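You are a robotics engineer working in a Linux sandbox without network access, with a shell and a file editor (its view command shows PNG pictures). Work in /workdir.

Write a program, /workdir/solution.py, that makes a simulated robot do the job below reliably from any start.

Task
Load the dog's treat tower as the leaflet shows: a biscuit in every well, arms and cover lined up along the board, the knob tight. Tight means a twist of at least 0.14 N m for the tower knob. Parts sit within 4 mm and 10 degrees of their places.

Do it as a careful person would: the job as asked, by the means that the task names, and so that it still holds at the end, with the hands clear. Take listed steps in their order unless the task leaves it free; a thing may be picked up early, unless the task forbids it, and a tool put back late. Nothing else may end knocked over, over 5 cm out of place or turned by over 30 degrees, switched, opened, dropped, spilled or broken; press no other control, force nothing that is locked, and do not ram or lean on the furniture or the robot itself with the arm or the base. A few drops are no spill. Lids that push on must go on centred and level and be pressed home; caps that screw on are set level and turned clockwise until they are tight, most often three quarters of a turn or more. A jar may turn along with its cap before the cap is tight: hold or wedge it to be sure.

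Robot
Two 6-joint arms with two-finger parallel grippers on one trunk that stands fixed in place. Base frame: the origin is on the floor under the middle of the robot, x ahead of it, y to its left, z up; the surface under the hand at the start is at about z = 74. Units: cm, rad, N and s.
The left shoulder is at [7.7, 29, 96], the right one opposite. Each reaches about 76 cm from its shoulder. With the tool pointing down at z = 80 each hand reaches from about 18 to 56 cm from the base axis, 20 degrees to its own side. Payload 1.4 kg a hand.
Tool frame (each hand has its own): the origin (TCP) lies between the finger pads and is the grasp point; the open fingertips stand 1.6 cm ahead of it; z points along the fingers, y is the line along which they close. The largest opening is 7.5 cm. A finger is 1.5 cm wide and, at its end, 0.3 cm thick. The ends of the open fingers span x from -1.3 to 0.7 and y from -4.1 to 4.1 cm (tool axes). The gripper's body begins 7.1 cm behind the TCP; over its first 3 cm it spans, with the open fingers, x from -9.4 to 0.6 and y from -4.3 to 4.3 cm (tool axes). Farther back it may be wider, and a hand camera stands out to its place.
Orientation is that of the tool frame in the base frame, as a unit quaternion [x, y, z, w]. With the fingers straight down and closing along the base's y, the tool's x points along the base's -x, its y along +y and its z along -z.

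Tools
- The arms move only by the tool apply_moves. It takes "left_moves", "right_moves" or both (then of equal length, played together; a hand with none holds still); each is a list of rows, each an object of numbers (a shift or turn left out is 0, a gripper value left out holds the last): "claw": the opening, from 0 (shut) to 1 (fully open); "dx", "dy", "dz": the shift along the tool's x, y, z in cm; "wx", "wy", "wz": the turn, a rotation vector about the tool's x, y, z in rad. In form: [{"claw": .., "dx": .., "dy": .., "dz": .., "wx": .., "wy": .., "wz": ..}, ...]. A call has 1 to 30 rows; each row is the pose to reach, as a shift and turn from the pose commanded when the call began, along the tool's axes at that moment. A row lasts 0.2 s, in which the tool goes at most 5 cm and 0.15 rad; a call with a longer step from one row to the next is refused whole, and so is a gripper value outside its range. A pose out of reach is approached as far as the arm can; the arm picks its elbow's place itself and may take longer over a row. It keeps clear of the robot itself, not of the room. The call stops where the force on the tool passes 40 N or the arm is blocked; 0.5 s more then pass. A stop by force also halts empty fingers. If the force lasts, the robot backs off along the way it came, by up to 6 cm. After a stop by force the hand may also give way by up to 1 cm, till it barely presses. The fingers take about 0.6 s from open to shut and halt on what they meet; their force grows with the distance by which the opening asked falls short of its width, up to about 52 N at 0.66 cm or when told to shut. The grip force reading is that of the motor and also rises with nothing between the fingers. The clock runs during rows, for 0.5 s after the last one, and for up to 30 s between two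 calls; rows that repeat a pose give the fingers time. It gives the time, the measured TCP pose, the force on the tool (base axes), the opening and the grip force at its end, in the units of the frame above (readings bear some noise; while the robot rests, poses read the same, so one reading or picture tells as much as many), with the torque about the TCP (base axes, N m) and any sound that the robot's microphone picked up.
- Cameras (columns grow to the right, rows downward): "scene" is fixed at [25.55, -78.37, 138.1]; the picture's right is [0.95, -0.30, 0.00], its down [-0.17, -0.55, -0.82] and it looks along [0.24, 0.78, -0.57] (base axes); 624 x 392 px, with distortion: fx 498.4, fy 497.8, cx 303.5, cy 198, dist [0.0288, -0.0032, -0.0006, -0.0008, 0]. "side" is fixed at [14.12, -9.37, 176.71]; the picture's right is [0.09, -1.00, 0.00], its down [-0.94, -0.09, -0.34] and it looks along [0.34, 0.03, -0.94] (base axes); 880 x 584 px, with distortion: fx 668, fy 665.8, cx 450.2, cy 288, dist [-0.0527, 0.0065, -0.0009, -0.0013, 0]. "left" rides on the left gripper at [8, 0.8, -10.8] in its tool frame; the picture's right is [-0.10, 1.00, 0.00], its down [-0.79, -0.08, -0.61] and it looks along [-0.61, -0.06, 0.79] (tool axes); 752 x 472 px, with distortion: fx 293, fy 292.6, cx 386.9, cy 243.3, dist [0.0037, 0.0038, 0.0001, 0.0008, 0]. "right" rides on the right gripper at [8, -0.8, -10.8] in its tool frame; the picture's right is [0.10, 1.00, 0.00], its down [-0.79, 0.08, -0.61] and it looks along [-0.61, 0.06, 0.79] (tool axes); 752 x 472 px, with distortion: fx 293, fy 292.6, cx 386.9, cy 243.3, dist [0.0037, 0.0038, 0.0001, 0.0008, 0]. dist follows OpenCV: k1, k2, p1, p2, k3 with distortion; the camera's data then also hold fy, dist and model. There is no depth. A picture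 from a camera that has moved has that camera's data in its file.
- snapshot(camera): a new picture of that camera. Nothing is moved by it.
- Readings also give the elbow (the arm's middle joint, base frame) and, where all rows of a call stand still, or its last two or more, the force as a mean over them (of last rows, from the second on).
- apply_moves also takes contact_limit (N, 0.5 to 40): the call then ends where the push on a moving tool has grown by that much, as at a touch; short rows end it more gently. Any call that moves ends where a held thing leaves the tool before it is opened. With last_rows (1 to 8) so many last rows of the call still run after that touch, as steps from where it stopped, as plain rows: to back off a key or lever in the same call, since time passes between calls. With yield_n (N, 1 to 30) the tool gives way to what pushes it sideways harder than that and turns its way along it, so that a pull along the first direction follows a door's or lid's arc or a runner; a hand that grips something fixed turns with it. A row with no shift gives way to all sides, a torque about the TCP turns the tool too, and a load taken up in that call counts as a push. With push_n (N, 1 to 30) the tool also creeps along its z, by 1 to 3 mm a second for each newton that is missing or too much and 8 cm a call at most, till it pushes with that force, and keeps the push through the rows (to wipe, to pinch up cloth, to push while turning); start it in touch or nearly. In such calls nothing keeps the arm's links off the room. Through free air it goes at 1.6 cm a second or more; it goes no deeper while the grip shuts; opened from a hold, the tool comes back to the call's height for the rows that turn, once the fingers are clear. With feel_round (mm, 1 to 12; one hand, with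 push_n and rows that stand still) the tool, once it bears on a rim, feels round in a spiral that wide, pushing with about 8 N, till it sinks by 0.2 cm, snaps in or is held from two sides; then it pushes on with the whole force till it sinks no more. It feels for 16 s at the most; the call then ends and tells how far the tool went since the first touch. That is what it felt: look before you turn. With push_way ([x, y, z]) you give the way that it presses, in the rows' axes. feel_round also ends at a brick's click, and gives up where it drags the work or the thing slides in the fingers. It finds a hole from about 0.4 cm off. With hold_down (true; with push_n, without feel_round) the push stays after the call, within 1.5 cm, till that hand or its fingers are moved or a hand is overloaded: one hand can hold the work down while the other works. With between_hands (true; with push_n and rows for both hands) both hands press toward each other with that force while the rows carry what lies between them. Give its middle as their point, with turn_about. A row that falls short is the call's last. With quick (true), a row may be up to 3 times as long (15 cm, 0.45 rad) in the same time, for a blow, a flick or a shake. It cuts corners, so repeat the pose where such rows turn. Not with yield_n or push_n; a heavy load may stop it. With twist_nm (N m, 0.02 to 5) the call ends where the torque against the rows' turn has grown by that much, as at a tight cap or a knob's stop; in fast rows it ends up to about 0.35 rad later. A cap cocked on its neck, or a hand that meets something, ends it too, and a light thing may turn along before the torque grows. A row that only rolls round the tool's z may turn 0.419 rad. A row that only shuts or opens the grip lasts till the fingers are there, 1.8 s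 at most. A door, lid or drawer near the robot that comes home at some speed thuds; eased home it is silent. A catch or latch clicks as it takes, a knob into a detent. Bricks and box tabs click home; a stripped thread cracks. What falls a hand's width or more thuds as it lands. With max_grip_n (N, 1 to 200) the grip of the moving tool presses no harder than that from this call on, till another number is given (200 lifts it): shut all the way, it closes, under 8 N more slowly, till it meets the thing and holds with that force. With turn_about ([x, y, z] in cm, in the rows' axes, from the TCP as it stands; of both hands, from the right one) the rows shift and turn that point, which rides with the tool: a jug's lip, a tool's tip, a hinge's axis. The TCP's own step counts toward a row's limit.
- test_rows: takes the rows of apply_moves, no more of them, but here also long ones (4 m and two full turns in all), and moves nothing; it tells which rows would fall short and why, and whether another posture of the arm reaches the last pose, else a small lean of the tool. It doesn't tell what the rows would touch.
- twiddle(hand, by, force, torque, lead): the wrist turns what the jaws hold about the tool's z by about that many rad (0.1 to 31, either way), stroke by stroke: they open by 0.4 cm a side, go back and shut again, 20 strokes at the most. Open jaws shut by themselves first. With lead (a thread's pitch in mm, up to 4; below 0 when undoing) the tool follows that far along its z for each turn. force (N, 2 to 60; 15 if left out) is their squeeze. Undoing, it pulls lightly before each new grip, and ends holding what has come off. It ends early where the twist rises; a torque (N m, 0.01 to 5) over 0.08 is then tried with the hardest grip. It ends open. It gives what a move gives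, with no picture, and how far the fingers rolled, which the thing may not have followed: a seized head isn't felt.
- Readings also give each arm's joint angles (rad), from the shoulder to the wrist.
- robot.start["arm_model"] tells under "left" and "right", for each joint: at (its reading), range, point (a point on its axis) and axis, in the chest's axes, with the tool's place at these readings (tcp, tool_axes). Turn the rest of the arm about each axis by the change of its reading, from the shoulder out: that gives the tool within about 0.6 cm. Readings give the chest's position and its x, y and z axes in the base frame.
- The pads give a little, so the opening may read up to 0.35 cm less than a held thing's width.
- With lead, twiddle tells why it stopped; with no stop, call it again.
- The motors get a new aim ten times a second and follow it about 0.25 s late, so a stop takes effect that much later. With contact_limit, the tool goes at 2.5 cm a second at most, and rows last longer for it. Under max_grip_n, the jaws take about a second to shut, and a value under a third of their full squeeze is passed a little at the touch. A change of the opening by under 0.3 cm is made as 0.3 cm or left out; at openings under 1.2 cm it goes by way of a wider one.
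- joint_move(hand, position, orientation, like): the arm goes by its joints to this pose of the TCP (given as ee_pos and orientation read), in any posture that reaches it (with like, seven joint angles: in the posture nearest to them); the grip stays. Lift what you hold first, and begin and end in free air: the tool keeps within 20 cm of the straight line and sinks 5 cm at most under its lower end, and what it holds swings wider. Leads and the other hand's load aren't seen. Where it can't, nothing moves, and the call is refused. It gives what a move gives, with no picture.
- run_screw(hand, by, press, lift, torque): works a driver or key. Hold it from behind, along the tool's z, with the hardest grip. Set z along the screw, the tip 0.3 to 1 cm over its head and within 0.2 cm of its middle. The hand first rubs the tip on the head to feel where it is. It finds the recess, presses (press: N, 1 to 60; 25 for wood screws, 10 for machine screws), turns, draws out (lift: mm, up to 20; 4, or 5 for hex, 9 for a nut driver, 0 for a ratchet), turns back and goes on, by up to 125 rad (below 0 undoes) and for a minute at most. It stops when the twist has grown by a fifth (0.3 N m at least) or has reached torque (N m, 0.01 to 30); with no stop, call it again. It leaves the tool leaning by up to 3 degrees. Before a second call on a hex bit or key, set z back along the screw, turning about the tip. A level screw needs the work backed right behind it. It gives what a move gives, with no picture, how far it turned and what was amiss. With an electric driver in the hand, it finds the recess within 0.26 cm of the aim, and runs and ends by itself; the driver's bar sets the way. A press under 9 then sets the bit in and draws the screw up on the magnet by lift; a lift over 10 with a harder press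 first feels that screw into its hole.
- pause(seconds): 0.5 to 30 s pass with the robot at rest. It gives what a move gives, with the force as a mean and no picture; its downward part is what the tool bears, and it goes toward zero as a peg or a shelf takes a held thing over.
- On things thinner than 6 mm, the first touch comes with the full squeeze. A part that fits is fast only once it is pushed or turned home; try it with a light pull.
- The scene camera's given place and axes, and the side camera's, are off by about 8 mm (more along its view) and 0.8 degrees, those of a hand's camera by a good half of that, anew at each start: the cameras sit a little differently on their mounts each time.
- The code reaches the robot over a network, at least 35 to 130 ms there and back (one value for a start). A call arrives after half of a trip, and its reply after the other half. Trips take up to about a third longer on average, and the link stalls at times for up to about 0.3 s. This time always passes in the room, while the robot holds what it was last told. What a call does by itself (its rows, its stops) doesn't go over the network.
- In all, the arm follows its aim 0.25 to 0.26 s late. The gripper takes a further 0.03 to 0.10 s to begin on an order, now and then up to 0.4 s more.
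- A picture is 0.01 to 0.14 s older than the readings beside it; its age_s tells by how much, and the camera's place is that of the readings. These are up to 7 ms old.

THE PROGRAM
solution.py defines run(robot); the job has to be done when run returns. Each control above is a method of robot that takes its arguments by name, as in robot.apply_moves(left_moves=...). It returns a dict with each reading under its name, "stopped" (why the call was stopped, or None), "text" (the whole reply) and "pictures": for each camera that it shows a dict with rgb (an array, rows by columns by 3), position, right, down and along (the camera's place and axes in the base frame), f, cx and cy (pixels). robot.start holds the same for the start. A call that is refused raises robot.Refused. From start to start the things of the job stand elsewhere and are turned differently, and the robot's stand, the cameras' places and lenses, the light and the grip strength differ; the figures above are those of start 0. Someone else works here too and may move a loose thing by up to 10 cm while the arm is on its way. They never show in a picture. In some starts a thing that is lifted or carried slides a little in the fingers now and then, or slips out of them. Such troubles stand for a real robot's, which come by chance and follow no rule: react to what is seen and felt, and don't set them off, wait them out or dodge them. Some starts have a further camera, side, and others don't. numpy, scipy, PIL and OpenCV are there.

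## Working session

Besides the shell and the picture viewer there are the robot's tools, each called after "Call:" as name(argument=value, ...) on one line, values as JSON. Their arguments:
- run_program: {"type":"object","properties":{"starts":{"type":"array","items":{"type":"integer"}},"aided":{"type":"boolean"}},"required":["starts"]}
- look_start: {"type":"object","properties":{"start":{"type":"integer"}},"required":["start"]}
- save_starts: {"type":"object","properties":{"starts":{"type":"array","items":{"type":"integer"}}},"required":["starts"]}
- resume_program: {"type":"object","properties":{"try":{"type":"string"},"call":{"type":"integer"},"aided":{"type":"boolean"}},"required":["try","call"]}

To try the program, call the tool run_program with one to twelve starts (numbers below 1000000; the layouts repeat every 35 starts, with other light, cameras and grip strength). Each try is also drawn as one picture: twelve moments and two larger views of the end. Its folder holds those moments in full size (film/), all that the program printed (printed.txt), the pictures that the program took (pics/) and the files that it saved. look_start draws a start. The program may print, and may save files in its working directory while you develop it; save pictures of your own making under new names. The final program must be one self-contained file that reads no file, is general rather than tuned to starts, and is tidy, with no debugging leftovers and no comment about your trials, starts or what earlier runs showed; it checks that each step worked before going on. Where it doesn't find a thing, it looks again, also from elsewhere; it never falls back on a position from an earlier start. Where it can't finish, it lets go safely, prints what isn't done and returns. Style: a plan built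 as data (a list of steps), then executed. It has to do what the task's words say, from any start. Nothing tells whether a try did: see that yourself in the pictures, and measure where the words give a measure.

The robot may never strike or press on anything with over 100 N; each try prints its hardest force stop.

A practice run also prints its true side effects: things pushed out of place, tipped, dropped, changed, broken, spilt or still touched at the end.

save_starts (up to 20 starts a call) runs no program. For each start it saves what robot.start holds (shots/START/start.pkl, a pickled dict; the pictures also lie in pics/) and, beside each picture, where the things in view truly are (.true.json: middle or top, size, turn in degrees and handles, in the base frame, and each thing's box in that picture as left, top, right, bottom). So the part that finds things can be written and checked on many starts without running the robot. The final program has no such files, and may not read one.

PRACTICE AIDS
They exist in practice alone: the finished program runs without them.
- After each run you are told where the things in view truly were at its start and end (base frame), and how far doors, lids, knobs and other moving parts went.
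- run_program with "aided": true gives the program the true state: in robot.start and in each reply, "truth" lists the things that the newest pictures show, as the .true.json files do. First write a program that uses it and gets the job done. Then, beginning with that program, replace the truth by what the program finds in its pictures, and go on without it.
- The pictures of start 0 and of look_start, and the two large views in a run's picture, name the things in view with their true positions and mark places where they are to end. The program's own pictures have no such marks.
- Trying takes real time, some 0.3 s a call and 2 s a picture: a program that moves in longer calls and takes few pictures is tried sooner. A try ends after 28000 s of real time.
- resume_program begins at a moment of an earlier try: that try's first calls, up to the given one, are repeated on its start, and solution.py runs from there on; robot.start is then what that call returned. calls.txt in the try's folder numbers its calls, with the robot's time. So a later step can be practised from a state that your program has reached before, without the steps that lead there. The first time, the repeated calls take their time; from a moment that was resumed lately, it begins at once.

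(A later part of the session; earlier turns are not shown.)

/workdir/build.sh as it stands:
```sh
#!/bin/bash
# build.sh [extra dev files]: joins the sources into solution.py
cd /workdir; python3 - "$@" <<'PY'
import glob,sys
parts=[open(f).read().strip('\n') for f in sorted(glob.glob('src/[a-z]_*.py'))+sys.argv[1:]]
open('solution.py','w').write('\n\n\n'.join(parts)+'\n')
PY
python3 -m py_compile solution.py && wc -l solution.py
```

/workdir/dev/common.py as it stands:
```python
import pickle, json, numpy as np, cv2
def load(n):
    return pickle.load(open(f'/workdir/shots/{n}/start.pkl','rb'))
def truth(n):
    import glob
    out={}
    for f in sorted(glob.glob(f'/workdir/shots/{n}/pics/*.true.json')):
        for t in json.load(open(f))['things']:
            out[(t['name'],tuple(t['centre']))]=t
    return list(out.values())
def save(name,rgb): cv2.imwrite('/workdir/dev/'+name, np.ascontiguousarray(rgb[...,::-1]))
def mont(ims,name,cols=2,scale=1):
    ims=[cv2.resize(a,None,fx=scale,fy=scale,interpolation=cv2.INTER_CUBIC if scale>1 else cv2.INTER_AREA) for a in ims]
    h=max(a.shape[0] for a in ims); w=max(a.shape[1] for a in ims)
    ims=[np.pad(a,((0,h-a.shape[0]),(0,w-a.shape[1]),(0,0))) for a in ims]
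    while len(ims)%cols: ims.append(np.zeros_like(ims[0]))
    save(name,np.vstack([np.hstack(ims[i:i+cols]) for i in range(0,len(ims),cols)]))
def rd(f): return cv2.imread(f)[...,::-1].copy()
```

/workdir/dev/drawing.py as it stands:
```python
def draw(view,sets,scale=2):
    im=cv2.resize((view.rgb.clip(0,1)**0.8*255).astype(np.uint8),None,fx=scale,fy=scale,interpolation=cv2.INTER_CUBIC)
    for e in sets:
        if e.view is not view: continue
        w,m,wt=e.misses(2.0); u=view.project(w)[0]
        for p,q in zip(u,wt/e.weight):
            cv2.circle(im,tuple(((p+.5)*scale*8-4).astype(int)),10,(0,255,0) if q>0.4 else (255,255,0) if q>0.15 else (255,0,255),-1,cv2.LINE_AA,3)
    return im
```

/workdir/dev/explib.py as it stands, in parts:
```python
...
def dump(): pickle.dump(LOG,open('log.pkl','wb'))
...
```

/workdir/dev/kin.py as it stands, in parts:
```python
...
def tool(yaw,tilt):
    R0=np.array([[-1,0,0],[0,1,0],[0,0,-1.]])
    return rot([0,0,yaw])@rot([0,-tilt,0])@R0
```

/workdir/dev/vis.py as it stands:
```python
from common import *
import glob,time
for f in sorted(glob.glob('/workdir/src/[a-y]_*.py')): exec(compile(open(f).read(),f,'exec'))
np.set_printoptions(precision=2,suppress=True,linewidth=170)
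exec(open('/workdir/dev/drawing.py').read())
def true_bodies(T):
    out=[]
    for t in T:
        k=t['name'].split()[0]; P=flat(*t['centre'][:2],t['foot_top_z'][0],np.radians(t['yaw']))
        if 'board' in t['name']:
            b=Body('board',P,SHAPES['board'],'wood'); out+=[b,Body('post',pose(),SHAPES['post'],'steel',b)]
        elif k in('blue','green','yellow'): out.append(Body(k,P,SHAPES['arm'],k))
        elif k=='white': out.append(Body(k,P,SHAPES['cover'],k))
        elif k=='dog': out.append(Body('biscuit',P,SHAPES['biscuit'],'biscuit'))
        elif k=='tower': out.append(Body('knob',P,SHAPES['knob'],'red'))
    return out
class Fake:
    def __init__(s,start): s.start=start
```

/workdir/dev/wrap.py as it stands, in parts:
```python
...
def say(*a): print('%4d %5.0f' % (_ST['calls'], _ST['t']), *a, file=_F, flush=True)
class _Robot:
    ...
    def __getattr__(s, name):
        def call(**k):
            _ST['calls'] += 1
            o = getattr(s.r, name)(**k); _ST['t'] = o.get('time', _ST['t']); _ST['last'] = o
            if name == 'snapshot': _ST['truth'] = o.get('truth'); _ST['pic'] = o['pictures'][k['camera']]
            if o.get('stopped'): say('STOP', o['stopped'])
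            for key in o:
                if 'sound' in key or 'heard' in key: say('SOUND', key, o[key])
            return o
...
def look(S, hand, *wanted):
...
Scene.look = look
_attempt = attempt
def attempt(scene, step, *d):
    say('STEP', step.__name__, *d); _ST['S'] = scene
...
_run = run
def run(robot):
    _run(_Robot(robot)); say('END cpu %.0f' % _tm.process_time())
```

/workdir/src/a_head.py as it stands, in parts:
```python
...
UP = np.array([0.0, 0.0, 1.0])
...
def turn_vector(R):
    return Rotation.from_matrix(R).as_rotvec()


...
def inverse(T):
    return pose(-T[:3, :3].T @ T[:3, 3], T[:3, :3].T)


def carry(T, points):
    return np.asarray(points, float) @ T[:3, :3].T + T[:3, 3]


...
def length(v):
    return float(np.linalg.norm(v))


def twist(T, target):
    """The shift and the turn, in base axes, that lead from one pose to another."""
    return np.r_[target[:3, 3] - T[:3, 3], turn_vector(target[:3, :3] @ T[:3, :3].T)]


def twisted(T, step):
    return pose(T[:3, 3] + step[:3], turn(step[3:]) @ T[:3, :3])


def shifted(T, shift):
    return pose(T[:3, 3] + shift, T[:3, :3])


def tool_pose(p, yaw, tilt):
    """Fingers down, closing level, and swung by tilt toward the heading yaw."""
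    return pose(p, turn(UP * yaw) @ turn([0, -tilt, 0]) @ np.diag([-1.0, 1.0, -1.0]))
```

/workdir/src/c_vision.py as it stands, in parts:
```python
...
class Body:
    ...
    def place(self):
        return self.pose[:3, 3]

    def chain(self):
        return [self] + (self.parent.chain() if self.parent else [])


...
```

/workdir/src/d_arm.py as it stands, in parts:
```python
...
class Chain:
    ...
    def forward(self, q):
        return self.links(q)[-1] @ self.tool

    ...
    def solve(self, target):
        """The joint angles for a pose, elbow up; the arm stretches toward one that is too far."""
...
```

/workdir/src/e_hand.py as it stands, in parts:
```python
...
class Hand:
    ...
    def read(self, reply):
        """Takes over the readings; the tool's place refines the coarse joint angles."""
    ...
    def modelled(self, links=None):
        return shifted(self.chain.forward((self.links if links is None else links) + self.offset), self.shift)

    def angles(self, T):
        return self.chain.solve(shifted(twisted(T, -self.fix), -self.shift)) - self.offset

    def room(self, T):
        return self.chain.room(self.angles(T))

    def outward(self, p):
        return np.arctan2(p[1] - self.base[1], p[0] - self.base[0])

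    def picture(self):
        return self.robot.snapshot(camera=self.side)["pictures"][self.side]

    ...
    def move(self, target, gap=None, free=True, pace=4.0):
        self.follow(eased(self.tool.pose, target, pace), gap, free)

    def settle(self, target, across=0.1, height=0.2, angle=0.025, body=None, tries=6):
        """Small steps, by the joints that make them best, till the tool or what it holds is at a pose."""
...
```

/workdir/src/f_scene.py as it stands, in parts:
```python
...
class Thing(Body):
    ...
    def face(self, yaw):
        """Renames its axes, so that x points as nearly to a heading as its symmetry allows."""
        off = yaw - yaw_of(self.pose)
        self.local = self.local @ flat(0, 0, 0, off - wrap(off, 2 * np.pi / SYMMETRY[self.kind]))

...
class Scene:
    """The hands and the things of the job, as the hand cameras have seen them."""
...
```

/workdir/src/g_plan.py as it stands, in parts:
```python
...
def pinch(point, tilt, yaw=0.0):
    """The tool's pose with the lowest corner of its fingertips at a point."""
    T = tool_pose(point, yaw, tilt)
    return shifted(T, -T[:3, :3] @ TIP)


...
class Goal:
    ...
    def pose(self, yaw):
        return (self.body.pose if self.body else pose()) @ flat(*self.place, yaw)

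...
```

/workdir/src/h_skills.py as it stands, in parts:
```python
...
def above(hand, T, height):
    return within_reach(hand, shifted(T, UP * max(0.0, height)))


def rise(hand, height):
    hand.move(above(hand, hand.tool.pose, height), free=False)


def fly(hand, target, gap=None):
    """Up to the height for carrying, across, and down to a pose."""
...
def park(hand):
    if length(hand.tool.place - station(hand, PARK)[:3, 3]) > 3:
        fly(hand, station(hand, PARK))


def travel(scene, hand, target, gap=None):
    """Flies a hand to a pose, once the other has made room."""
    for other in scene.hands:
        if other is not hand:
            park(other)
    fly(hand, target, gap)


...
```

Call:
run_program(starts=[1,2,4,5], aided=true)

```text
start 1: the program ran to its end; ended at 206 s after 116 calls; force stops 0; side effects: none; picture: runs/012_start1/film.png
truly, at the start (base frame, cm): treat tower board middle [57.0, 5.7, 80.4], turned -84.0 degrees; blue swivel arm middle [52.8, -14.4, 75.2], turned -2.0 degrees; dog biscuit middle [53.0, 45.4, 74.7], turned -179.0 degrees; dog biscuit middle [32.5, 4.3, 74.7], turned 160.0 degrees; yellow swivel arm middle [55.0, 35.5, 75.2], turned 0.0 degrees; dog biscuit middle [42.0, 24.9, 74.7], turned 59.0 degrees; dog biscuit middle [31.3, -12.1, 74.7], turned -57.0 degrees; green swivel arm middle [57.3, -30.9, 75.2], turned 23.0 degrees; dog biscuit middle [24.8, 16.5, 74.7], turned -38.0 degrees; dog biscuit middle [38.0, 17.2, 74.7], turned -43.0 degrees; white swivel cover middle [56.0, 25.9, 74.7], turned -4.0 degrees; tower knob middle [36.3, -5.3, 75.2], turned 54.0 degrees
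truly, at the end (base frame, cm): treat tower board middle [57.0, 5.7, 80.4], turned -84.0 degrees; blue swivel arm middle [57.1, 5.7, 78.4], turned -83.0 degrees; dog biscuit middle [53.0, 45.4, 74.7], turned -179.0 degrees; dog biscuit middle [32.5, 4.3, 74.7], turned 160.0 degrees; yellow swivel arm middle [55.0, 35.5, 75.2], turned 0.0 degrees; dog biscuit middle [42.0, 24.9, 74.7], turned 59.0 degrees; dog biscuit middle [31.3, -12.1, 74.7], turned -57.0 degrees; green swivel arm middle [57.3, -30.9, 75.2], turned 23.0 degrees; dog biscuit middle [24.8, 16.5, 74.7], turned -38.0 degrees; dog biscuit middle [38.0, 17.2, 74.7], turned -43.0 degrees; white swivel cover middle [56.0, 25.9, 74.7], turned -4.0 degrees; tower knob middle [36.3, -5.3, 75.2], turned 54.0 degrees; scrap tray middle [48.0, -47.2, 75.1], turned -90.0 degrees
fill blue arm 1: the fingers missed the biscuit
fill blue arm 1: the fingers missed the biscuit
fill blue arm 1: the fingers missed the biscuit
Not done: fill blue arm 1, fill blue arm -1, thread yellow arm, swivel yellow arm

start 2: the program ran to its end; ended at 115 s after 48 calls; force stops 0; side effects: dt tray0 is still touched; picture: runs/012_start2/film.png
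truly, at the start (base frame, cm): treat tower board middle [59.6, -14.7, 80.4], turned 89.0 degrees; blue swivel arm middle [56.3, -36.1, 75.2], turned -9.0 degrees; dog biscuit middle [35.3, -2.2, 74.7], turned -146.0 degrees; dog biscuit middle [37.6, -8.0, 74.7], turned 109.0 degrees; yellow swivel arm middle [68.7, 20.4, 75.2], turned 10.0 degrees; dog biscuit middle [42.7, -35.2, 74.7], turned 23.0 degrees; dog biscuit middle [44.8, -12.5, 74.7], turned 173.0 degrees; green swivel arm middle [43.6, -48.9, 75.2], turned 178.0 degrees; dog biscuit middle [42.7, -27.9, 74.7], turned -142.0 degrees; dog biscuit middle [41.4, 14.5, 74.7], turned -58.0 degrees; white swivel cover middle [56.8, 8.4, 74.7], turned -15.0 degrees; tower knob middle [70.1, -40.1, 75.2], turned -5.0 degrees
truly, at the end (base frame, cm): treat tower board middle [59.6, -14.7, 80.4], turned 89.0 degrees; blue swivel arm middle [33.6, -35.8, 98.4], turned 0.0 degrees; dog biscuit middle [35.3, -2.2, 74.7], turned -146.0 degrees; dog biscuit middle [37.6, -8.0, 74.7], turned 109.0 degrees; yellow swivel arm middle [68.7, 20.4, 75.2], turned 10.0 degrees; dog biscuit middle [42.7, -35.2, 74.7], turned 23.0 degrees; dog biscuit middle [44.8, -12.5, 74.7], turned 173.0 degrees; green swivel arm middle [43.6, -48.9, 75.2], turned 178.0 degrees; dog biscuit middle [42.7, -27.9, 74.7], turned -142.0 degrees; dog biscuit middle [41.4, 14.5, 74.7], turned -58.0 degrees; white swivel cover middle [56.8, 8.4, 74.7], turned -15.0 degrees; tower knob middle [70.1, -40.1, 75.2], turned -5.0 degrees; scrap tray middle [48.0, -67.2, 75.1], turned -90.0 degrees
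thread blue arm: the blue arm has been moved
thread blue arm: the blue arm doesn't go over the post
thread blue arm: the blue arm doesn't go over the post
Not done: thread blue arm, swivel blue arm, fill blue arm 1, fill blue arm -1, thread yellow arm, swivel yellow arm

start 4: the program ran to its end; ended at 189 s after 99 calls; force stops 0; side effects: dt biscuit0 broken; picture: runs/012_start4/film.png
truly, at the start (base frame, cm): treat tower board middle [55.4, -1.2, 80.4], turned -89.0 degrees; blue swivel arm middle [56.9, -22.4, 75.2], turned -10.0 degrees; dog biscuit middle [32.4, 7.3, 74.7], turned 15.0 degrees; dog biscuit middle [35.7, 0.0, 74.7], turned -93.0 degrees; yellow swivel arm middle [48.8, 36.0, 75.2], turned -18.0 degrees; dog biscuit middle [38.7, 25.3, 74.7], turned 174.0 degrees; dog biscuit middle [29.8, 13.1, 74.7], turned 17.0 degrees; green swivel arm middle [54.7, -37.0, 75.2], turned 153.0 degrees; dog biscuit middle [39.6, -17.5, 74.7], turned 169.0 degrees; dog biscuit middle [30.5, -0.4, 74.7], turned -12.0 degrees; white swivel cover middle [54.3, 22.9, 74.7], turned 6.0 degrees; tower knob middle [40.9, -6.7, 75.2], turned -24.0 degrees
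truly, at the end (base frame, cm): treat tower board middle [55.4, -1.2, 80.4], turned -89.0 degrees; blue swivel arm middle [55.4, -1.3, 78.4], turned 90.0 degrees; dog biscuit middle [15.0, 80.0, -5999.3], turned 15.0 degrees; dog biscuit middle [35.7, 0.0, 74.7], turned -93.0 degrees; yellow swivel arm middle [48.8, 36.0, 75.2], turned -18.0 degrees; dog biscuit middle [38.7, 25.3, 74.7], turned 174.0 degrees; dog biscuit middle [29.8, 13.1, 74.7], turned 17.0 degrees; green swivel arm middle [54.7, -37.0, 75.2], turned 153.0 degrees; dog biscuit middle [39.6, -17.5, 74.7], turned 169.0 degrees; dog biscuit middle [30.5, -0.4, 74.7], turned -12.0 degrees; white swivel cover middle [54.3, 22.9, 74.7], turned 6.0 degrees; tower knob middle [40.9, -6.7, 75.2], turned -24.0 degrees; scrap tray middle [48.0, -52.2, 75.1], turned -90.0 degrees; thumb nut middle [48.5, -70.0, 86.0], turned -90.0 degrees; stove fan head middle [46.7, -70.0, 83.0], turned -90.0 degrees
fill blue arm 1: the fingers missed the biscuit
fill blue arm 1: the biscuit isn't where it was
fill blue arm 1: the fingers missed the biscuit
Not done: fill blue arm 1, fill blue arm -1, thread yellow arm, swivel yellow arm

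start 5: the program ran to its end; ended at 142 s after 65 calls; force stops 0; side effects: none; picture: runs/012_start5/film.png
truly, at the start (base frame, cm): treat tower board middle [55.5, -7.0, 80.4], turned -85.0 degrees; blue swivel arm middle [53.1, -27.5, 75.2], turned 7.0 degrees; dog biscuit middle [51.8, 33.5, 74.7], turned 168.0 degrees; dog biscuit middle [68.8, 13.7, 74.7], turned 98.0 degrees; yellow swivel arm middle [32.5, 24.4, 75.2], turned -18.0 degrees; dog biscuit middle [35.4, -20.1, 74.7], turned 140.0 degrees; dog biscuit middle [39.8, -14.4, 74.7], turned -27.0 degrees; green swivel arm middle [53.9, -37.0, 75.2], turned 2.0 degrees; dog biscuit middle [29.2, 3.0, 74.7], turned 71.0 degrees; dog biscuit middle [39.2, -32.7, 74.7], turned 48.0 degrees; white swivel cover middle [54.1, 14.6, 74.7], turned 4.0 degrees; tower knob middle [39.4, -8.0, 75.2], turned 107.0 degrees; scrap tray middle [48.0, -57.2, 75.1], turned -90.0 degrees
truly, at the end (base frame, cm): treat tower board middle [55.5, -7.0, 80.4], turned -85.0 degrees; blue swivel arm middle [53.1, -27.5, 75.2], turned 7.0 degrees; dog biscuit middle [51.8, 33.5, 74.7], turned 168.0 degrees; dog biscuit middle [68.8, 13.7, 74.7], turned 98.0 degrees; yellow swivel arm middle [32.5, 24.4, 75.2], turned -18.0 degrees; dog biscuit middle [35.4, -20.1, 74.7], turned 140.0 degrees; dog biscuit middle [39.8, -14.4, 74.7], turned -27.0 degrees; green swivel arm middle [53.9, -37.0, 75.2], turned 2.0 degrees; dog biscuit middle [29.2, 3.0, 74.7], turned 71.0 degrees; dog biscuit middle [39.2, -32.7, 74.7], turned 48.0 degrees; white swivel cover middle [54.1, 14.6, 74.7], turned 4.0 degrees; tower knob middle [39.4, -8.0, 75.2], turned 107.0 degrees; scrap tray middle [48.0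, -57.2, 75.1], turned -90.0 degrees
survey : the pictures of the board don't agree
survey : the pictures of the board don't agree
survey : the pictures of the board don't agree
Not done: survey, thread blue arm, swivel blue arm, fill blue arm 1, fill blue arm -1, thread yellow arm, swivel yellow arm
```

```bash
cd /workdir/runs; cut -c1-210 012_start1/log.txt; echo; cut -c1-210 012_start2/log.txt; echo; cut -c1-160 012_start4/log.txt | tail -n 22; cat 012_start5/log.txt; ls 012_start4; sed -n 66,80p 012_start4/calls.txt | cut -c1-200
```

```text
   0     0 STEP survey
  25    36  offsets [ 0.2 -0.1  0.  -0.4 -1.3 -0.4] [-0.1  0.   0.  -0.6  2.8 -1. ] known 12
  25    36 STEP thread blue arm
  25    36  take blue arm right tilt 40 [ 52.63 -14.72  74.  ]
  27    71  look 1 r d[-0.   0.  -0.1 -0.1 -0.7  0. ] blue  0.75/131 0.1s
  29    73  look 2 r d[-0.  -0.   0.  -0.   0.1 -0.1] blue  0.62/140 0.1s
  33    79   gap 3.96 26.1
  35    84  look 3 r d[-0.1  0.1 -0.3 -0.3 -0.1  0.2] board 0.97/70 blue  0.58/114 est[ 0.17  0.22 16.61] true[ 0.13  0.29 16.7 ] yaw -78.0/-78 tilt 4.4/4 0.1s
  40    90  look 4 r d[ 0.1 -0.1 -0.   0.   0.  -0.1] board 0.96/74 blue  0.59/114 est[-0.21 -0.05 14.97] true[-0.2   0.02 15.1 ] yaw -80.3/-80 tilt 0.3/0 0.1s
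  43    94  look 5 r d[-0.   0.   0.  -0.1 -0.   0.1] board 0.97/75 blue  0.59/114 est[ 0.13 -0.05 15.08] true[ 0.1  -0.01 15.2 ] yaw -79.7/-79 tilt 0.1/0 0.1s
  44    96  lower [-0.04 -0.02 -0.53 -0.31  0.25  0.2 ] [1.1, -0.2, -1.2]
  45   100  lower [-0.06 -0.04 -0.43  0.03  0.07 -0.08] [-0.2, -0.4, 0.2]
  48   103  look 6 r d[ 0.   0.  -0.  -0.2  0.1 -0. ] board 0.95/82 blue  0.81/68 est[ 0.  -0.   4.5] true[-0.   0.   4.4] yaw -79.8/-79 tilt 0.0/0 0.1s
  48   103 STEP swivel blue arm
  51   114  look 7 l d[-0.   0.1 -0.1  0.4 -0.2  0. ] board 0.87/137 blue  0.64/97 est[-0.   0.   4.5] true[-0.   0.   4.4] yaw -80.3/-79 tilt 0.0/0 0.2s
  55   124  look 8 l d[-0.  -0.   0.1 -0.4  1.1 -0.2] board 0.71/106 0.1s
  61   130  look 9 l d[ 0.1  0.  -0.1  0.1  0.2  0. ] board 0.84/106 blue  0.68/98 est[ 0.  -0.   4.5] true[-0.01 -0.1   4.4 ] yaw 1.4/2 tilt 0.0/0 0.2s
  65   136  look 10 l d[-0.   0.1  0.1  0.2 -0.3 -0. ] board 0.73/110 0.1s
  70   142  look 11 l d[ 0.  -0.1 -0.1  0.1  0.3  0. ] board 0.85/105 blue  0.70/95 est[ 0.  -0.   4.5] true[-0.01 -0.1   4.4 ] yaw 0.2/1 tilt 0.0/0 0.1s
  70   142 STEP fill blue arm 1
  70   142  take biscuit right tilt 35 [ 31.18 -12.16  74.  ]
  73   153  look 12 r d[-0.1 -0.1  0.1 -0.1 -0.9  0. ] biscu 0.91/28 0.2s
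  75   154  look 13 r d[-0.1  0.  -0.  -0.2  0.   0.1] biscu 0.96/28 0.2s
  86   165 TROUBLE the fingers missed the biscuit
  86   165   gap 4.98 0.0
  86   165  take biscuit right tilt 35 [ 31.08 -12.25  74.  ]
  88   170  look 14 r d[-0.1 -0.2  0.1 -0.2 -0.5 -0.1] biscu 0.93/26 0.2s
  90   173  look 15 r d[ 0.1  0.  -0.   0.2 -0.2 -0.2] biscu 0.93/26 0.2s
 100   184 TROUBLE the fingers missed the biscuit
 100   184   gap 5.01 0.1
 100   184  take biscuit right tilt 35 [ 31.1  -12.23  74.  ]
 102   190  look 16 r d[-0.  -0.   0.2 -0.2 -0.9  0.1] biscu 0.94/23 0.2s
 104   193  look 17 r d[-0.1  0.  -0.1 -0.   0.1  0. ] biscu 0.93/23 0.1s
 115   205 TROUBLE the fingers missed the biscuit
 115   205   gap 4.98 0.0
 116   206 END cpu 55

   0     0 STEP survey
  25    35  offsets [-0.5 -0.1 -0.   1.  -3.  -0.1] [-0.5 -0.   0.  -0.1 -0.2 -3.3] known 12
  25    35 STEP thread blue arm
  25    35  take blue arm right tilt 40 [ 56.47 -36.46  74.  ]
  27    70  look 1 r d[ 0.  -0.  -0.1  0.3 -0.2  0.1] blue  0.57/118 0.5s
  27    70 TROUBLE the blue arm has been moved
  27    70   gap 5.99 None
  27    70  take blue arm right tilt 40 [ 54.2  -42.57  74.  ]
  29    76  look 2 r d[-0.  -0.  -0.1  0.5 -0.6  0.1] blue  0.61/131 0.1s
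  31    78  look 3 r d[-0.   0.   0.   0.1  0.1  0. ] blue  0.49/143 0.5s
  35    85   gap 3.97 21.6
  37    91  look 4 r d[ 0.1 -0.1 -0.2  0.1  0.   0. ] board 0.95/47 blue  0.58/121 est[ 0.03 -0.29 17.57] true[ 0.11 -0.4  17.7 ] yaw -30.0/-30 tilt 0.5/0 0.1s
  40    94  look 5 r d[-0.  -0.   0.   0.1  0.1  0. ] board 0.95/49 blue  0.58/121 est[-0.03  0.04 15.05] true[ 0.1 -0.1 15.2] yaw -29.8/-30 tilt 0.3/0 0.1s
  41    97  lower [ 0.06 -0.22 -1.25 -0.82 -0.13  0.27] [-0.2, -2.1, 5.6]
  41    97 TROUBLE the blue arm doesn't go over the post
  44   106  look 6 r d[-0.  -0.  -0.2 -0.5 -0.   0. ] board 0.84/63 blue  0.55/121 est[ 0.29  0.1  17.62] true[ 0.3  -0.09 17.7 ] yaw 60.2/60 tilt 0.6/1 0.1s
  46   108  look 7 r d[-0.   0.1 -0.1 -0.3 -0.1  0. ] board 0.90/68 blue  0.55/122 est[ 0.13  0.08 15.14] true[ 0.  -0.2 15.3] yaw 60.7/60 tilt 0.4/0 0.1s
  47   110  lower [ 0.13  0.03 -0.97 -0.06 -0.04 -0.03] [-1.5, 1.4, 1.3]
  47   110 TROUBLE the blue arm doesn't go over the post
  48   115 END cpu 46

  56   114 STEP swivel blue arm
  58   119  look 7 r d[-0.  -0.2 -0.  -0.4  0.5  0.1] board 0.83/119 blue  0.68/100 est[-0.   0.   4.5] true[ 0.  -0.   4.4] yaw -20.0/-19 tilt 0.0/0 0.1s
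  64   128  look 8 r d[-0.   0.  -0.   0.3  0.5  0. ] board 0.72/106 0.1s
  71   136  look 9 r d[ 0.2 -0.1 -0.1 -0.1  0.1  0. ] board 0.77/104 blue  0.66/101 est[-0.  -0.   4.5] true[-0.1  0.   4.4] yaw -1.1/-1 tilt 0.0/0 0.2s
  71   136 STEP fill blue arm 1
  71   136  take biscuit left tilt 25 [32.45  7.5  74.  ]
  74   147  look 10 l d[-0.2  0.2  0.1  0.4 -0.3 -0.1] biscu 0.86/28 0.2s
  76   149  look 11 l d[ 0.1  0.1 -0.  -0.2  0.1  0.1] biscu 0.88/29 0.2s
  79   154 SOUND heard crash
  81   156 TROUBLE the fingers missed the biscuit
  81   156   gap 5.04 0.1
  81   156  take biscuit left tilt 25 [32.53  7.33 74.  ]
  83   161  look 12 l d[-0.1  0.1  0.1  0.3 -0.3  0. ] biscu 0.38/28 0.3s
  85   163 TROUBLE the biscuit isn't where it was
  85   163  look 13 l d[ 0.   0.1 -0.  -0.   0.1 -0.1] biscu 0.33/29 0.3s
  85   163   gap 5.04 None
  87   168  take biscuit left tilt 25 [32.5   7.38 74.  ]
  89   172  look 14 l d[-0.2  0.   0.1  0.6 -0.4 -0.1] biscu 0.38/28 0.3s
  91   174  look 15 l d[ 0.   0.   0.  -0.1  0.   0.1] biscu 0.36/29 0.3s
  98   184 TROUBLE the fingers missed the biscuit
  98   184   gap 4.93 0.0
  99   189 END cpu 48
   0     0 STEP survey
  25    34 TROUBLE the pictures of the board don't agree
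  45    93 TROUBLE the pictures of the board don't agree
  65   142 TROUBLE the pictures of the board don't agree
  65   142  offsets [-0.7  0.1  0.2  2.4  0.9  1.1] [-0.1  0.   0.1 -2.4  0.3 -1.7] known 12
  65   142 END cpu 88
calls.txt
film
film.png
log.txt
looks
pics
printed.txt
solution.py
state_0025.pkl
state_0056.pkl
state_0071.pkl
state_0098.pkl
66 130.6 s apply_moves
67 131.7 s apply_moves
68 132.7 s apply_moves
69 133.9 s apply_moves
70 135.6 s apply_moves
71 135.7 s snapshot
72 141.7 s apply_moves
73 146.6 s apply_moves
74 146.7 s snapshot
75 148.6 s apply_moves
76 148.7 s snapshot
77 150.6 s apply_moves
78 151.8 s apply_moves
79 153.6 s apply_moves
80 154.6 s apply_moves
```

```bash
cd /workdir/dev; python3 - <<'EOF'
s=open('wrap.py').read()
s=s.replace('''_attempt = attempt
''','''_calibrate = Scene.calibrate
def calibrate(S, shots):
    _pk.dump([(s.hand.side, s.links, s.gap, dict(s.picture, rgb=cv2.imencode('.jpg', s.picture['rgb'], [1, 97])[1])) for s in shots], open('survey_%04d.pkl' % _ST['calls'], 'wb'))
    return _calibrate(S, shots)
Scene.calibrate = calibrate
def _restore(S, st):
    for h, d in zip(S.hands, st['hands']):
        for k, v in d.items(): setattr(h, k, v)
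        h.camera.local = d['mount']; h.tool.local = twisted(h.modelled(), h.fix); h.held = None
    for t, (known, local, parent) in zip(S.things, st['things']):
        t.known, t.local = known, local
        t.parent = None if parent is None else S.things[parent] if parent >= 0 else S.hands[parent + 2].tool
        if parent is not None and parent < 0: S.hands[parent + 2].held = t
_attempt = attempt
''')
s=s.replace('''    _run(_Robot(robot)); say''','''    _pk.dump({k: v if k != 'pictures' else {c: dict(p, rgb=None) for c, p in v.items()} for k, v in robot.start.items() if k not in ('truth', 'text')}, open('start.pkl', 'wb'))
    _run(_Robot(robot)); say''')
s=s.replace("if o.get('stopped'):","if _ST.get('verbose') and name != 'snapshot':\n                h = 'left' if 'left_moves' in k else 'right'; say('   ', name[:5], len(k.get(h + '_moves', [])), 'gap', o[h + '_finger_gap'], 'grip', o[h + '_grip_force'], 'z', o[h + '_ee_pos'][2], 'F', o[h + '_wrist_force'])\n            if o.get('stopped'):")
open('wrap.py','w').write(s)
EOF
cat > mkres.py <<'EOF'
# mkres.py RUN CALL body.py : dev/r.py resumes with the scene as it was; body defines go(scene, robot)
import sys,pickle,base64,zlib,os,re
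run,call,body=sys.argv[1:4]; d='/workdir/runs/'+run
st,calls=pickle.load(open(f'{d}/state_{int(call):04d}.pkl','rb'))
if os.path.exists(d+'/start.pkl'): start=pickle.load(open(d+'/start.pkl','rb'))
else:
    s=pickle.load(open('/workdir/shots/%s/start.pkl'%re.search(r'start(\d+)',run)[1],'rb'))
    start={k:v if k!='pictures' else {c:dict(p,rgb=None) for c,p in v.items()} for k,v in s.items() if k not in('truth','text')}
blob=base64.b64encode(zlib.compress(pickle.dumps((st,calls,start)))).decode()
open('/workdir/dev/r.py','w').write(open(body).read()+f'''
def run(robot):
    import base64, zlib
    st, _ST['calls'], start = _pk.loads(zlib.decompress(base64.b64decode("{blob}")))
    _pk.dump(start, open('start.pkl', 'wb'))
    R = _Robot(robot); R.start = start
    S = _ST['S'] = Scene(R); _restore(S, st)
    go(S, R)
''')
EOF
cat > b1.py <<'EOF'
def go(S,R):
    _ST['verbose']=1
    B=sorted(S.biscuits,key=lambda b:-b.place[1])
    for b,(first,ask,force) in zip(B,[(3.4,2.7,4),(3.4,0,4),(5.0,0,4),(3.4,0,7),(3.4,2.85,200),(3.4,None,200)]):
        hand=S.hands[int(b.place[1]<0)]; grip=pinch((-0.3,0,0.45),np.radians(30)); b.face(hand.outward(b.place))
        _ST['verbose']=0
        travel(S,hand,above(hand,b.pose@grip,4),5.0); S.look(hand,b)
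        hand.move(b.pose@grip,pace=2); hand.settle(b.pose@grip,across=.15,height=.15)
        say('TEST',first,ask,force,twist(hand.tool.pose,b.pose@grip)); _ST['verbose']=1
        mv=lambda g,**k: R.apply_moves(**{hand.side+'_moves':[{'claw':g/7.5}]},**k)
        mv(first,max_grip_n=200)
        if ask is None:
            for g in (3.0,2.7,2.4,2.1): mv(g)
        else:
            mv(ask,max_grip_n=force); mv(ask); mv(ask)
        mv(5.0,max_grip_n=200); _ST['verbose']=0
        hand.gap=5.0; rise(hand,4)
EOF
python3 mkres.py 012_start4 71 b1.py && ../build.sh dev/wrap.py dev/r.py
```

```text
1513 solution.py
```

Call:
resume_program(try="012_start4", call=71, aided=true)

```text
start 4: the program ran to its end; ended at 255 s after 76 calls; force stops 0; side effects: dt biscuit4 broken; dt biscuit5 broken; picture: runs/013_start4/film.png
truly, at the start (base frame, cm): treat tower board middle [55.4, -1.2, 80.4], turned -89.0 degrees; blue swivel arm middle [56.9, -22.4, 75.2], turned -10.0 degrees; dog biscuit middle [32.4, 7.3, 74.7], turned 15.0 degrees; dog biscuit middle [35.7, 0.0, 74.7], turned -93.0 degrees; yellow swivel arm middle [48.8, 36.0, 75.2], turned -18.0 degrees; dog biscuit middle [38.7, 25.3, 74.7], turned 174.0 degrees; dog biscuit middle [29.8, 13.1, 74.7], turned 17.0 degrees; green swivel arm middle [54.7, -37.0, 75.2], turned 153.0 degrees; dog biscuit middle [39.6, -17.5, 74.7], turned 169.0 degrees; dog biscuit middle [30.5, -0.4, 74.7], turned -12.0 degrees; white swivel cover middle [54.3, 22.9, 74.7], turned 6.0 degrees; tower knob middle [40.9, -6.7, 75.2], turned -24.0 degrees
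truly, at the end (base frame, cm): treat tower board middle [55.4, -1.2, 80.4], turned -89.0 degrees; blue swivel arm middle [55.4, -1.3, 78.4], turned 90.0 degrees; dog biscuit middle [32.5, 7.7, 74.7], turned 14.0 degrees; dog biscuit middle [35.7, 0.0, 74.7], turned -93.0 degrees; yellow swivel arm middle [48.8, 36.0, 75.2], turned -18.0 degrees; dog biscuit middle [38.7, 25.4, 74.7], turned 174.0 degrees; dog biscuit middle [29.8, 13.1, 74.7], turned 17.0 degrees; green swivel arm middle [54.7, -37.0, 75.2], turned 153.0 degrees; dog biscuit middle [415.0, 80.0, -5999.3], turned 168.0 degrees; dog biscuit middle [515.0, 80.0, -5999.3], turned -11.0 degrees; white swivel cover middle [54.3, 22.9, 74.7], turned 6.0 degrees; tower knob middle [40.9, -6.7, 75.2], turned -24.0 degrees; scrap tray middle [48.0, -52.2, 75.1], turned -90.0 degrees
```

```bash
cd /workdir/runs; d=$(ls -d 013*); cut -c1-130 $d/log.txt | grep -v look
```

```text
  75   147 TEST 3.4 2.7 4 [ 0.06  0.01  0.14 -0.   -0.    0.  ]
  76   148     apply 1 gap 3.39 grip 0.1 z 76.44 F [-0.2, -1.2, -1.1]
  77   149     apply 1 gap 2.9 grip 5.3 z 76.44 F [0.1, 0.8, -0.3]
  78   150     apply 1 gap 2.9 grip 5.4 z 76.44 F [0.3, 0.5, 0.5]
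  79   151     apply 1 gap 2.9 grip 5.3 z 76.44 F [0.2, 0.2, 0.1]
  80   152     apply 1 gap 5.0 grip 0.0 z 76.44 F [0.7, 0.0, 0.0]
  90   164 TEST 3.4 0 4 [ 0.27 -0.2  -5.19  0.    0.   -0.  ]
  91   165     apply 1 gap 3.43 grip 0.1 z 81.74 F [0.5, 0.4, 1.6]
  92   168     apply 1 gap 0.0 grip 25.4 z 81.67 F [0.7, 0.9, 2.1]
  93   168     apply 1 gap 0.0 grip 24.7 z 81.67 F [-0.4, 0.1, 0.9]
  94   169     apply 1 gap 0.0 grip 24.6 z 81.67 F [-0.4, 0.4, 1.3]
  95   170     apply 1 gap 4.97 grip 0.1 z 81.67 F [0.3, 0.2, 1.5]
 105   188 TEST 5.0 0 4 [ 0.93 -0.78 -2.79 -0.04 -0.04  0.  ]
 106   189     apply 1 gap 4.97 grip 0.0 z 79.46 F [-0.3, 0.3, -2.4]
 107   192     apply 1 gap 0.0 grip 37.0 z 79.5 F [-0.9, 0.6, -2.1]
 108   193     apply 1 gap 0.0 grip 36.9 z 79.5 F [0.3, 0.7, -1.8]
 109   194     apply 1 gap 0.0 grip 37.1 z 79.5 F [-0.1, 0.2, -1.0]
 110   195     apply 1 gap 4.97 grip 0.0 z 79.5 F [0.3, 1.0, -2.9]
 117   212 TEST 3.4 0 7 [-0.09 -0.12  0.08 -0.    0.01  0.  ]
 118   213     apply 1 gap 3.39 grip 0.1 z 76.33 F [-0.1, 0.6, -0.6]
 119   214     apply 1 gap 2.9 grip 10.0 z 76.33 F [-0.9, -0.6, -0.2]
 120   215     apply 1 gap 2.9 grip 10.1 z 76.33 F [-0.1, -0.4, 0.1]
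 121   216     apply 1 gap 2.9 grip 9.9 z 76.33 F [0.1, 0.3, 0.6]
 122   217     apply 1 gap 5.0 grip 0.1 z 76.33 F [-0.8, 0.9, -0.8]
 126   226 TEST 3.4 2.85 200 [ 0.04 -0.09 -0.05 -0.01 -0.   -0.01]
 127   227     apply 1 gap 3.39 grip 0.0 z 76.47 F [-0.9, -0.4, -0.2]
 128   228     apply 1 gap 2.9 grip 0.2 z 77.7 F [0.0, -0.3, 1.5]
 128   228 STOP stopped in row 1 (right hand): the held thing left the tool; the commanded pose is now the measured one
 128   228 SOUND heard crash
 129   228     apply 1 gap 2.9 grip 0.1 z 77.73 F [0.2, -0.2, 0.7]
 130   229     apply 1 gap 2.9 grip 0.0 z 77.73 F [0.1, -0.5, -0.3]
 131   230     apply 1 gap 5.0 grip 0.0 z 77.73 F [0.1, 0.1, -0.6]
 140   247 TEST 3.4 None 200 [-0.07 -0.06  0.04 -0.   -0.   -0.  ]
 141   248     apply 1 gap 3.39 grip 0.1 z 76.21 F [-0.7, -0.9, 0.1]
 142   249     apply 1 gap 2.97 grip 0.2 z 76.26 F [-1.4, -1.0, 0.2]
 143   250     apply 1 gap 2.9 grip 15.5 z 76.26 F [-1.1, -0.4, -0.8]
 144   251     apply 1 gap 2.27 grip 0.0 z 76.27 F [-1.6, -1.0, -0.3]
 144   251 STOP stopped in row 1 (right hand): the held thing left the tool; the commanded pose is now the measured one
 144   251 SOUND heard crash
 145   252     apply 1 gap 2.03 grip 0.6 z 76.26 F [0.3, 0.2, 0.1]
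 146   253     apply 1 gap 5.0 grip 0.0 z 76.26 F [-0.4, 0.4, 0.7]
```

```bash
cd /workdir/dev; cat > b2.py <<'EOF'
def go(S,R):
    hand=S.hands[0]; b=min(S.biscuits,key=lambda b:length(b.place[:2]-(29.8,13.1)))
    grip=pinch((-0.3,0,0.45),np.radians(30)); b.face(hand.outward(b.place))
    travel(S,hand,above(hand,b.pose@grip,9),5.0)
    def rows(Ts):
        out=[]
        for T in Ts:
            st=inverse(hand.aim)@hand.chain.forward(hand.angles(T))
            out.append(dict(zip(("dx","dy","dz","wx","wy","wz"),np.r_[st[:3,3],turn_vector(st[:3,:3])].tolist())))
        return out
    Ts=[shifted(b.pose@grip,UP*z) for z in (8,6,4,2,0)]
    r=R.r.test_rows(left_moves=rows(Ts)); say(list(r)); say(r['text']); say([hand.angles(T) for T in Ts],hand.chain.low,hand.chain.high)
    hand.move(Ts[-1],pace=2); say(_ST['last']['text'])
    R.snapshot(camera='scene')
EOF
python3 mkres.py 012_start4 71 b2.py && ../build.sh dev/wrap.py dev/r.py
```

```text
1510 solution.py
```

Call:
resume_program(try="012_start4", call=71, aided=true)

```text
start 4: the program ran to its end; ended at 147 s after 5 calls; force stops 0; side effects: none; picture: runs/014_start4/film.png
truly, at the start (base frame, cm): treat tower board middle [55.4, -1.2, 80.4], turned -89.0 degrees; blue swivel arm middle [56.9, -22.4, 75.2], turned -10.0 degrees; dog biscuit middle [32.4, 7.3, 74.7], turned 15.0 degrees; dog biscuit middle [35.7, 0.0, 74.7], turned -93.0 degrees; yellow swivel arm middle [48.8, 36.0, 75.2], turned -18.0 degrees; dog biscuit middle [38.7, 25.3, 74.7], turned 174.0 degrees; dog biscuit middle [29.8, 13.1, 74.7], turned 17.0 degrees; green swivel arm middle [54.7, -37.0, 75.2], turned 153.0 degrees; dog biscuit middle [39.6, -17.5, 74.7], turned 169.0 degrees; dog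 biscuit middle [30.5, -0.4, 74.7], turned -12.0 degrees; white swivel cover middle [54.3, 22.9, 74.7], turned 6.0 degrees; tower knob middle [40.9, -6.7, 75.2], turned -24.0 degrees
truly, at the end (base frame, cm): treat tower board middle [55.4, -1.2, 80.4], turned -89.0 degrees; blue swivel arm middle [55.4, -1.3, 78.4], turned 90.0 degrees; dog biscuit middle [32.4, 7.3, 74.7], turned 15.0 degrees; dog biscuit middle [35.7, 0.0, 74.7], turned -93.0 degrees; yellow swivel arm middle [48.8, 36.0, 75.2], turned -18.0 degrees; dog biscuit middle [38.7, 25.3, 74.7], turned 174.0 degrees; dog biscuit middle [29.8, 13.1, 74.7], turned 17.0 degrees; green swivel arm middle [54.7, -37.0, 75.2], turned 153.0 degrees; dog biscuit middle [39.6, -17.5, 74.7], turned 169.0 degrees; dog biscuit middle [30.5, -0.4, 74.7], turned -12.0 degrees; white swivel cover middle [54.3, 22.9, 74.7], turned 6.0 degrees; tower knob middle [40.9, -6.7, 75.2], turned -24.0 degrees; scrap tray middle [48.0, -52.2, 75.1], turned -90.0 degrees; thumb nut middle [48.5, -70.0, 86.0], turned -90.0 degrees; stove fan head middle [46.7, -70.0, 83.0], turned -90.0 degrees
```

```bash
cd /workdir/runs; d=$(ls -d 014*); cut -c1-900 $d/log.txt | grep -v look; ls $d/pics
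```

```text
  73   145 ['stopped', 'text', 'left hand would fall short', 'truth', 'pictures']
  73   145 left hand would fall short: row 3, 4, 5 (row 3: the arm would meet the robot's body; short by 0.5 cm and 0.0 rad; no clear posture reaches the last pose from here; it does with the tool turned by [-0.192, 0.105, -0.14] rad about the base axes)
  73   145 [array([ 0.64, -0.12,  2.56,  0.14,  1.62,  0.12]), array([ 0.64, -0.05,  2.6 ,  0.03,  1.62,  0.12]), array([ 0.64,  0.03,  2.64, -0.09,  1.62,  0.12]), array([ 0.64,  0.12,  2.67, -0.2 ,  1.62,  0.12]), array([ 0.64,  0.22,  2.69, -0.33,  1.62,  0.12])] [-2.58 -1.54  0.03 -1.54  0.03 -2.06] [3.02 2.06 3.05 1.54 3.11 2.06]
  74   147 time: 147.0
left_ee_pos: [28.79, 13.38, 81.64]
left_orientation: [0.244, 0.931, -0.079, 0.262]
left_wrist_force: [-0.3, -0.6, 1.4]
left_wrist_torque: [0.0, 0.02, 0.01]
left_finger_gap: 5.0
left_grip_force: 0.2
left_joint angles: [0.641, -0.012, 0.0, 2.618, -0.017, 1.618, 0.113]
left_elbow: [7.3, 28.99, 122.41]
left hand out of reach, approached as far as the arm can: row 5 (row 5: the arm would meet the robot's body; short by 1.5 cm and 0.0 rad)
right_ee_pos: [31.77, -36.03, 100.3]
right_orientation: [0.0, 0.995, -0.009, 0.097]
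right_wrist_force: [-0.6, 1.5, -0.8]
right_wrist_torque: [0.0, 0.0, -0.02]
right_finger_gap: 7.49
right_grip_force: 0.0
right_joint angles: [-0.211, -0.04, 0.0, 1.758, 1.232, 1.546, -0.209]
right_elbow: [6.91, -30.21, 122.4]
left joints allow a turn about the tool's z of: [1.745, 0.0]
chest position: [0.01, 0.03, 96.02]
chest axes: [[1.0, 0.0, 0.0], [0.0, 1.0, 0.0], [0.0, 0.0, 1.0]]
088_right.json
088_right.png
094_scene.json
094_scene.png
```

```bash
cd /workdir/dev; cat > b3.py <<'EOF'
def go(S,R):
    import re
    rng=np.random.default_rng(1); OUT=[]
    for h in S.hands: park(h)
    for hand in S.hands:
        fly(hand,tool_pose((36,20*hand.sign,97),0,0.3),5.0)
        def rows(Ts):
            out=[]
            for T in Ts:
                st=inverse(hand.aim)@T
                out.append(dict(zip(("dx","dy","dz","wx","wy","wz"),np.r_[st[:3,3],turn_vector(st[:3,:3])].tolist())))
            return out
        n=0
        while n<(420 if hand.sign>0 else 120):
            p=np.array([rng.uniform(21,42),rng.uniform(-15,50)*hand.sign,76.0]); yaw=hand.outward(p)+rng.uniform(-1.3,1.3); tilt=np.radians(rng.uniform(10,50))
            T=tool_pose(p,yaw,tilt); zs=np.arange(17,-0.1,-1.0); Ts=[shifted(T,UP*z) for z in zs]
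            if min(hand.chain.room(hand.chain.solve(t)) for t in Ts[::4]+[T])<0.02 or carry(T,(8,0,-11))[0]>27: continue
            n+=1; r=R.r.test_rows(**{hand.side+'_moves':rows(Ts)})
            OUT.append((hand.side,Ts,r['text']))
        park(hand)
    _pk.dump(OUT,open('body.pkl','wb'))
EOF
python3 mkres.py 012_start4 71 b3.py && ../build.sh dev/wrap.py dev/r.py
```

```text
1517 solution.py
```

Call:
resume_program(try="012_start4", call=71, aided=true)

```text
start 4: the program ran to its end; ended at 188 s after 545 calls; force stops 0; side effects: none; picture: runs/015_start4/film.png
truly, at the start (base frame, cm): treat tower board middle [55.4, -1.2, 80.4], turned -89.0 degrees; blue swivel arm middle [56.9, -22.4, 75.2], turned -10.0 degrees; dog biscuit middle [32.4, 7.3, 74.7], turned 15.0 degrees; dog biscuit middle [35.7, 0.0, 74.7], turned -93.0 degrees; yellow swivel arm middle [48.8, 36.0, 75.2], turned -18.0 degrees; dog biscuit middle [38.7, 25.3, 74.7], turned 174.0 degrees; dog biscuit middle [29.8, 13.1, 74.7], turned 17.0 degrees; green swivel arm middle [54.7, -37.0, 75.2], turned 153.0 degrees; dog biscuit middle [39.6, -17.5, 74.7], turned 169.0 degrees; dog biscuit middle [30.5, -0.4, 74.7], turned -12.0 degrees; white swivel cover middle [54.3, 22.9, 74.7], turned 6.0 degrees; tower knob middle [40.9, -6.7, 75.2], turned -24.0 degrees
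truly, at the end (base frame, cm): treat tower board middle [55.4, -1.2, 80.4], turned -89.0 degrees; blue swivel arm middle [55.4, -1.3, 78.4], turned 90.0 degrees; dog biscuit middle [32.4, 7.3, 74.7], turned 15.0 degrees; dog biscuit middle [35.7, 0.0, 74.7], turned -93.0 degrees; yellow swivel arm middle [48.8, 36.0, 75.2], turned -18.0 degrees; dog biscuit middle [38.7, 25.3, 74.7], turned 174.0 degrees; dog biscuit middle [29.8, 13.1, 74.7], turned 17.0 degrees; green swivel arm middle [54.7, -37.0, 75.2], turned 153.0 degrees; dog biscuit middle [39.6, -17.5, 74.7], turned 169.0 degrees; dog biscuit middle [30.5, -0.4, 74.7], turned -12.0 degrees; white swivel cover middle [54.3, 22.9, 74.7], turned 6.0 degrees; tower knob middle [40.9, -6.7, 75.2], turned -24.0 degrees; scrap tray middle [48.0, -52.2, 75.1], turned -90.0 degrees; thumb nut middle [48.5, -70.0, 86.0], turned -90.0 degrees; stove fan head middle [46.7, -70.0, 83.0], turned -90.0 degrees; stove fan foot middle [48.5, -70.0, 80.1], turned -90.0 degrees
```

```bash
cd /workdir/dev; cat > t21.py <<'EOF'
from vis import *
import re,collections
D=pickle.load(open(glob.glob('/workdir/runs/015*/body.pkl')[0],'rb'))
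print(collections.Counter(re.sub(r'[-\d.]+','#',re.sub(r'row [\d, ]+','',t))[:150] for _,_,t in D).most_common(8))
P=[]
for side,Ts,t in D:
    m=re.search(r'short: row (\d+)',t); k=int(m[1])-1 if m else None
    s=1 if side=='left' else -1
    if k is not None and k>0 and 'body' in t: P.append(np.r_[carry(Ts[k],(8.67,0.7*s,-11.67))*(1,s,1),carry(Ts[k],(-4.4,0,-18.5))*(1,s,1)])
P=np.array(P); print(len(P)); print(P[np.argsort(P[:,1])][::max(1,len(P)//45)].round(1))
EOF
python3 t21.py
```

```text
[('every row is in reach', 345), ("left hand would fall short: (: the arm would meet the robot's body; short by # cm and # rad; no clear posture reaches the last pose from here; it does", 131), ("right hand would fall short: (: the arm would meet the robot's body; short by # cm and # rad; no clear posture reaches the last pose from here; it doe", 39), ("left hand would fall short: (: the arm would meet the robot's body; short by # cm and # rad; no clear posture reaches the last pose from here)", 18), ("left hand would fall short: (: the arm would meet the robot's body; short by # cm and # rad; another posture of the arm reaches the last pose)", 4), ("right hand would fall short: (: the arm would meet the robot's body; short by # cm and # rad; no clear posture reaches the last pose from here)", 2), ("right hand would fall short: (: the arm would meet the robot's body; short by # cm and # rad; another posture of the arm reaches the last pose)", 1)]
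193
[[ 13.2 -13.2  86.8  24.7 -13.2  96. ]
 [ 12.1  -9.7  86.3  21.  -12.4  97.7]
 [ 11.6  -7.6  86.3  17.2  -8.5 100. ]
 [ 13.1  -6.   86.4  16.2  -8.2 100.6]
 [ 17.   -4.4  85.7  20.8  -8.9  99.2]
 [ 12.3  -3.6  85.8  16.4  -3.1 100. ]
 [ 17.8  -2.2  84.8  24.9  -2.   97.8]
 [ 18.8   0.5  88.5  20.5  -8.9  99.8]
 [  9.4   2.1  85.9  19.1   4.1  96.9]
 [ 17.3   3.3  88.   20.9  -6.   98.9]
 [ 11.5   6.2  86.1  16.8   1.1  98.9]
 [ 15.6   7.3  86.4  24.9   5.9  97.8]
 [ 11.9   8.6  85.8  16.9   9.7  99.7]
 [ 18.   10.   84.6  27.7   6.   95. ]
 [  9.7  10.4  86.3  14.9   8.3 100. ]
 [ 15.4  10.9  86.1  18.4   9.2 100.5]
 [ 10.3  11.5  86.7  19.   15.7  97.8]
 [ 17.7  12.7  84.8  28.4  13.4  95. ]
 [ 17.2  14.8  85.5  26.   11.1  96.8]
 [ 14.7  15.8  86.   20.   16.4  99.8]
 [ 14.7  16.7  86.7  19.9  21.2  99.7]
 [ 15.   17.7  86.5  19.4  21.5 100.1]
 [ 15.4  17.8  86.1  23.9  21.3  97.7]
 [ 13.2  18.7  86.5  22.7  23.   97. ]
 [ 10.1  19.1  87.   21.   18.9  97. ]
 [  9.6  20.2  88.6  15.   17.7 102.2]
 [ 10.8  22.6  88.6  20.7  25.9  99. ]
 [ 13.   24.9  86.   23.3  21.3  96. ]
 [ 16.4  26.   86.   21.4  24.5  99.8]
 [ 13.9  27.   86.5  22.1  19.2  96. ]
 [ 17.4  27.7  85.8  22.5  27.   99.6]
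 [ 16.8  29.6  85.4  19.8  34.4  99. ]
 [ 14.7  31.1  86.4  21.7  33.7  99.1]
 [ 17.2  32.6  86.   27.7  29.6  96. ]
 [ 17.9  33.8  82.6  23.8  33.5  96.1]
 [ 12.4  35.3  89.   19.5  28.3  99.9]
 [ 18.2  35.8  85.   25.8  43.7  95. ]
 [ 17.8  36.5  85.6  23.1  44.5  96.8]
 [ 16.5  37.5  86.1  20.   41.7  99.8]
 [ 16.7  37.9  86.   25.7  38.2  97.6]
 [ 16.3  39.1  85.8  26.9  40.9  96. ]
 [ 15.3  40.   86.2  23.2  37.4  98.4]
 [ 15.2  40.3  85.9  23.9  35.6  96.9]
 [ 15.5  41.   85.7  19.   39.1  99.9]
 [ 15.3  42.1  86.5  20.7  34.2  97.8]
 [ 11.9  42.3  86.   19.3  38.9  98.3]
 [ 13.2  43.6  86.1  23.2  39.2  96. ]
 [ 11.4  44.   86.1  14.8  43.4 100.4]
 [ 10.6  50.   87.4  18.6  44.9  98.8]]
```

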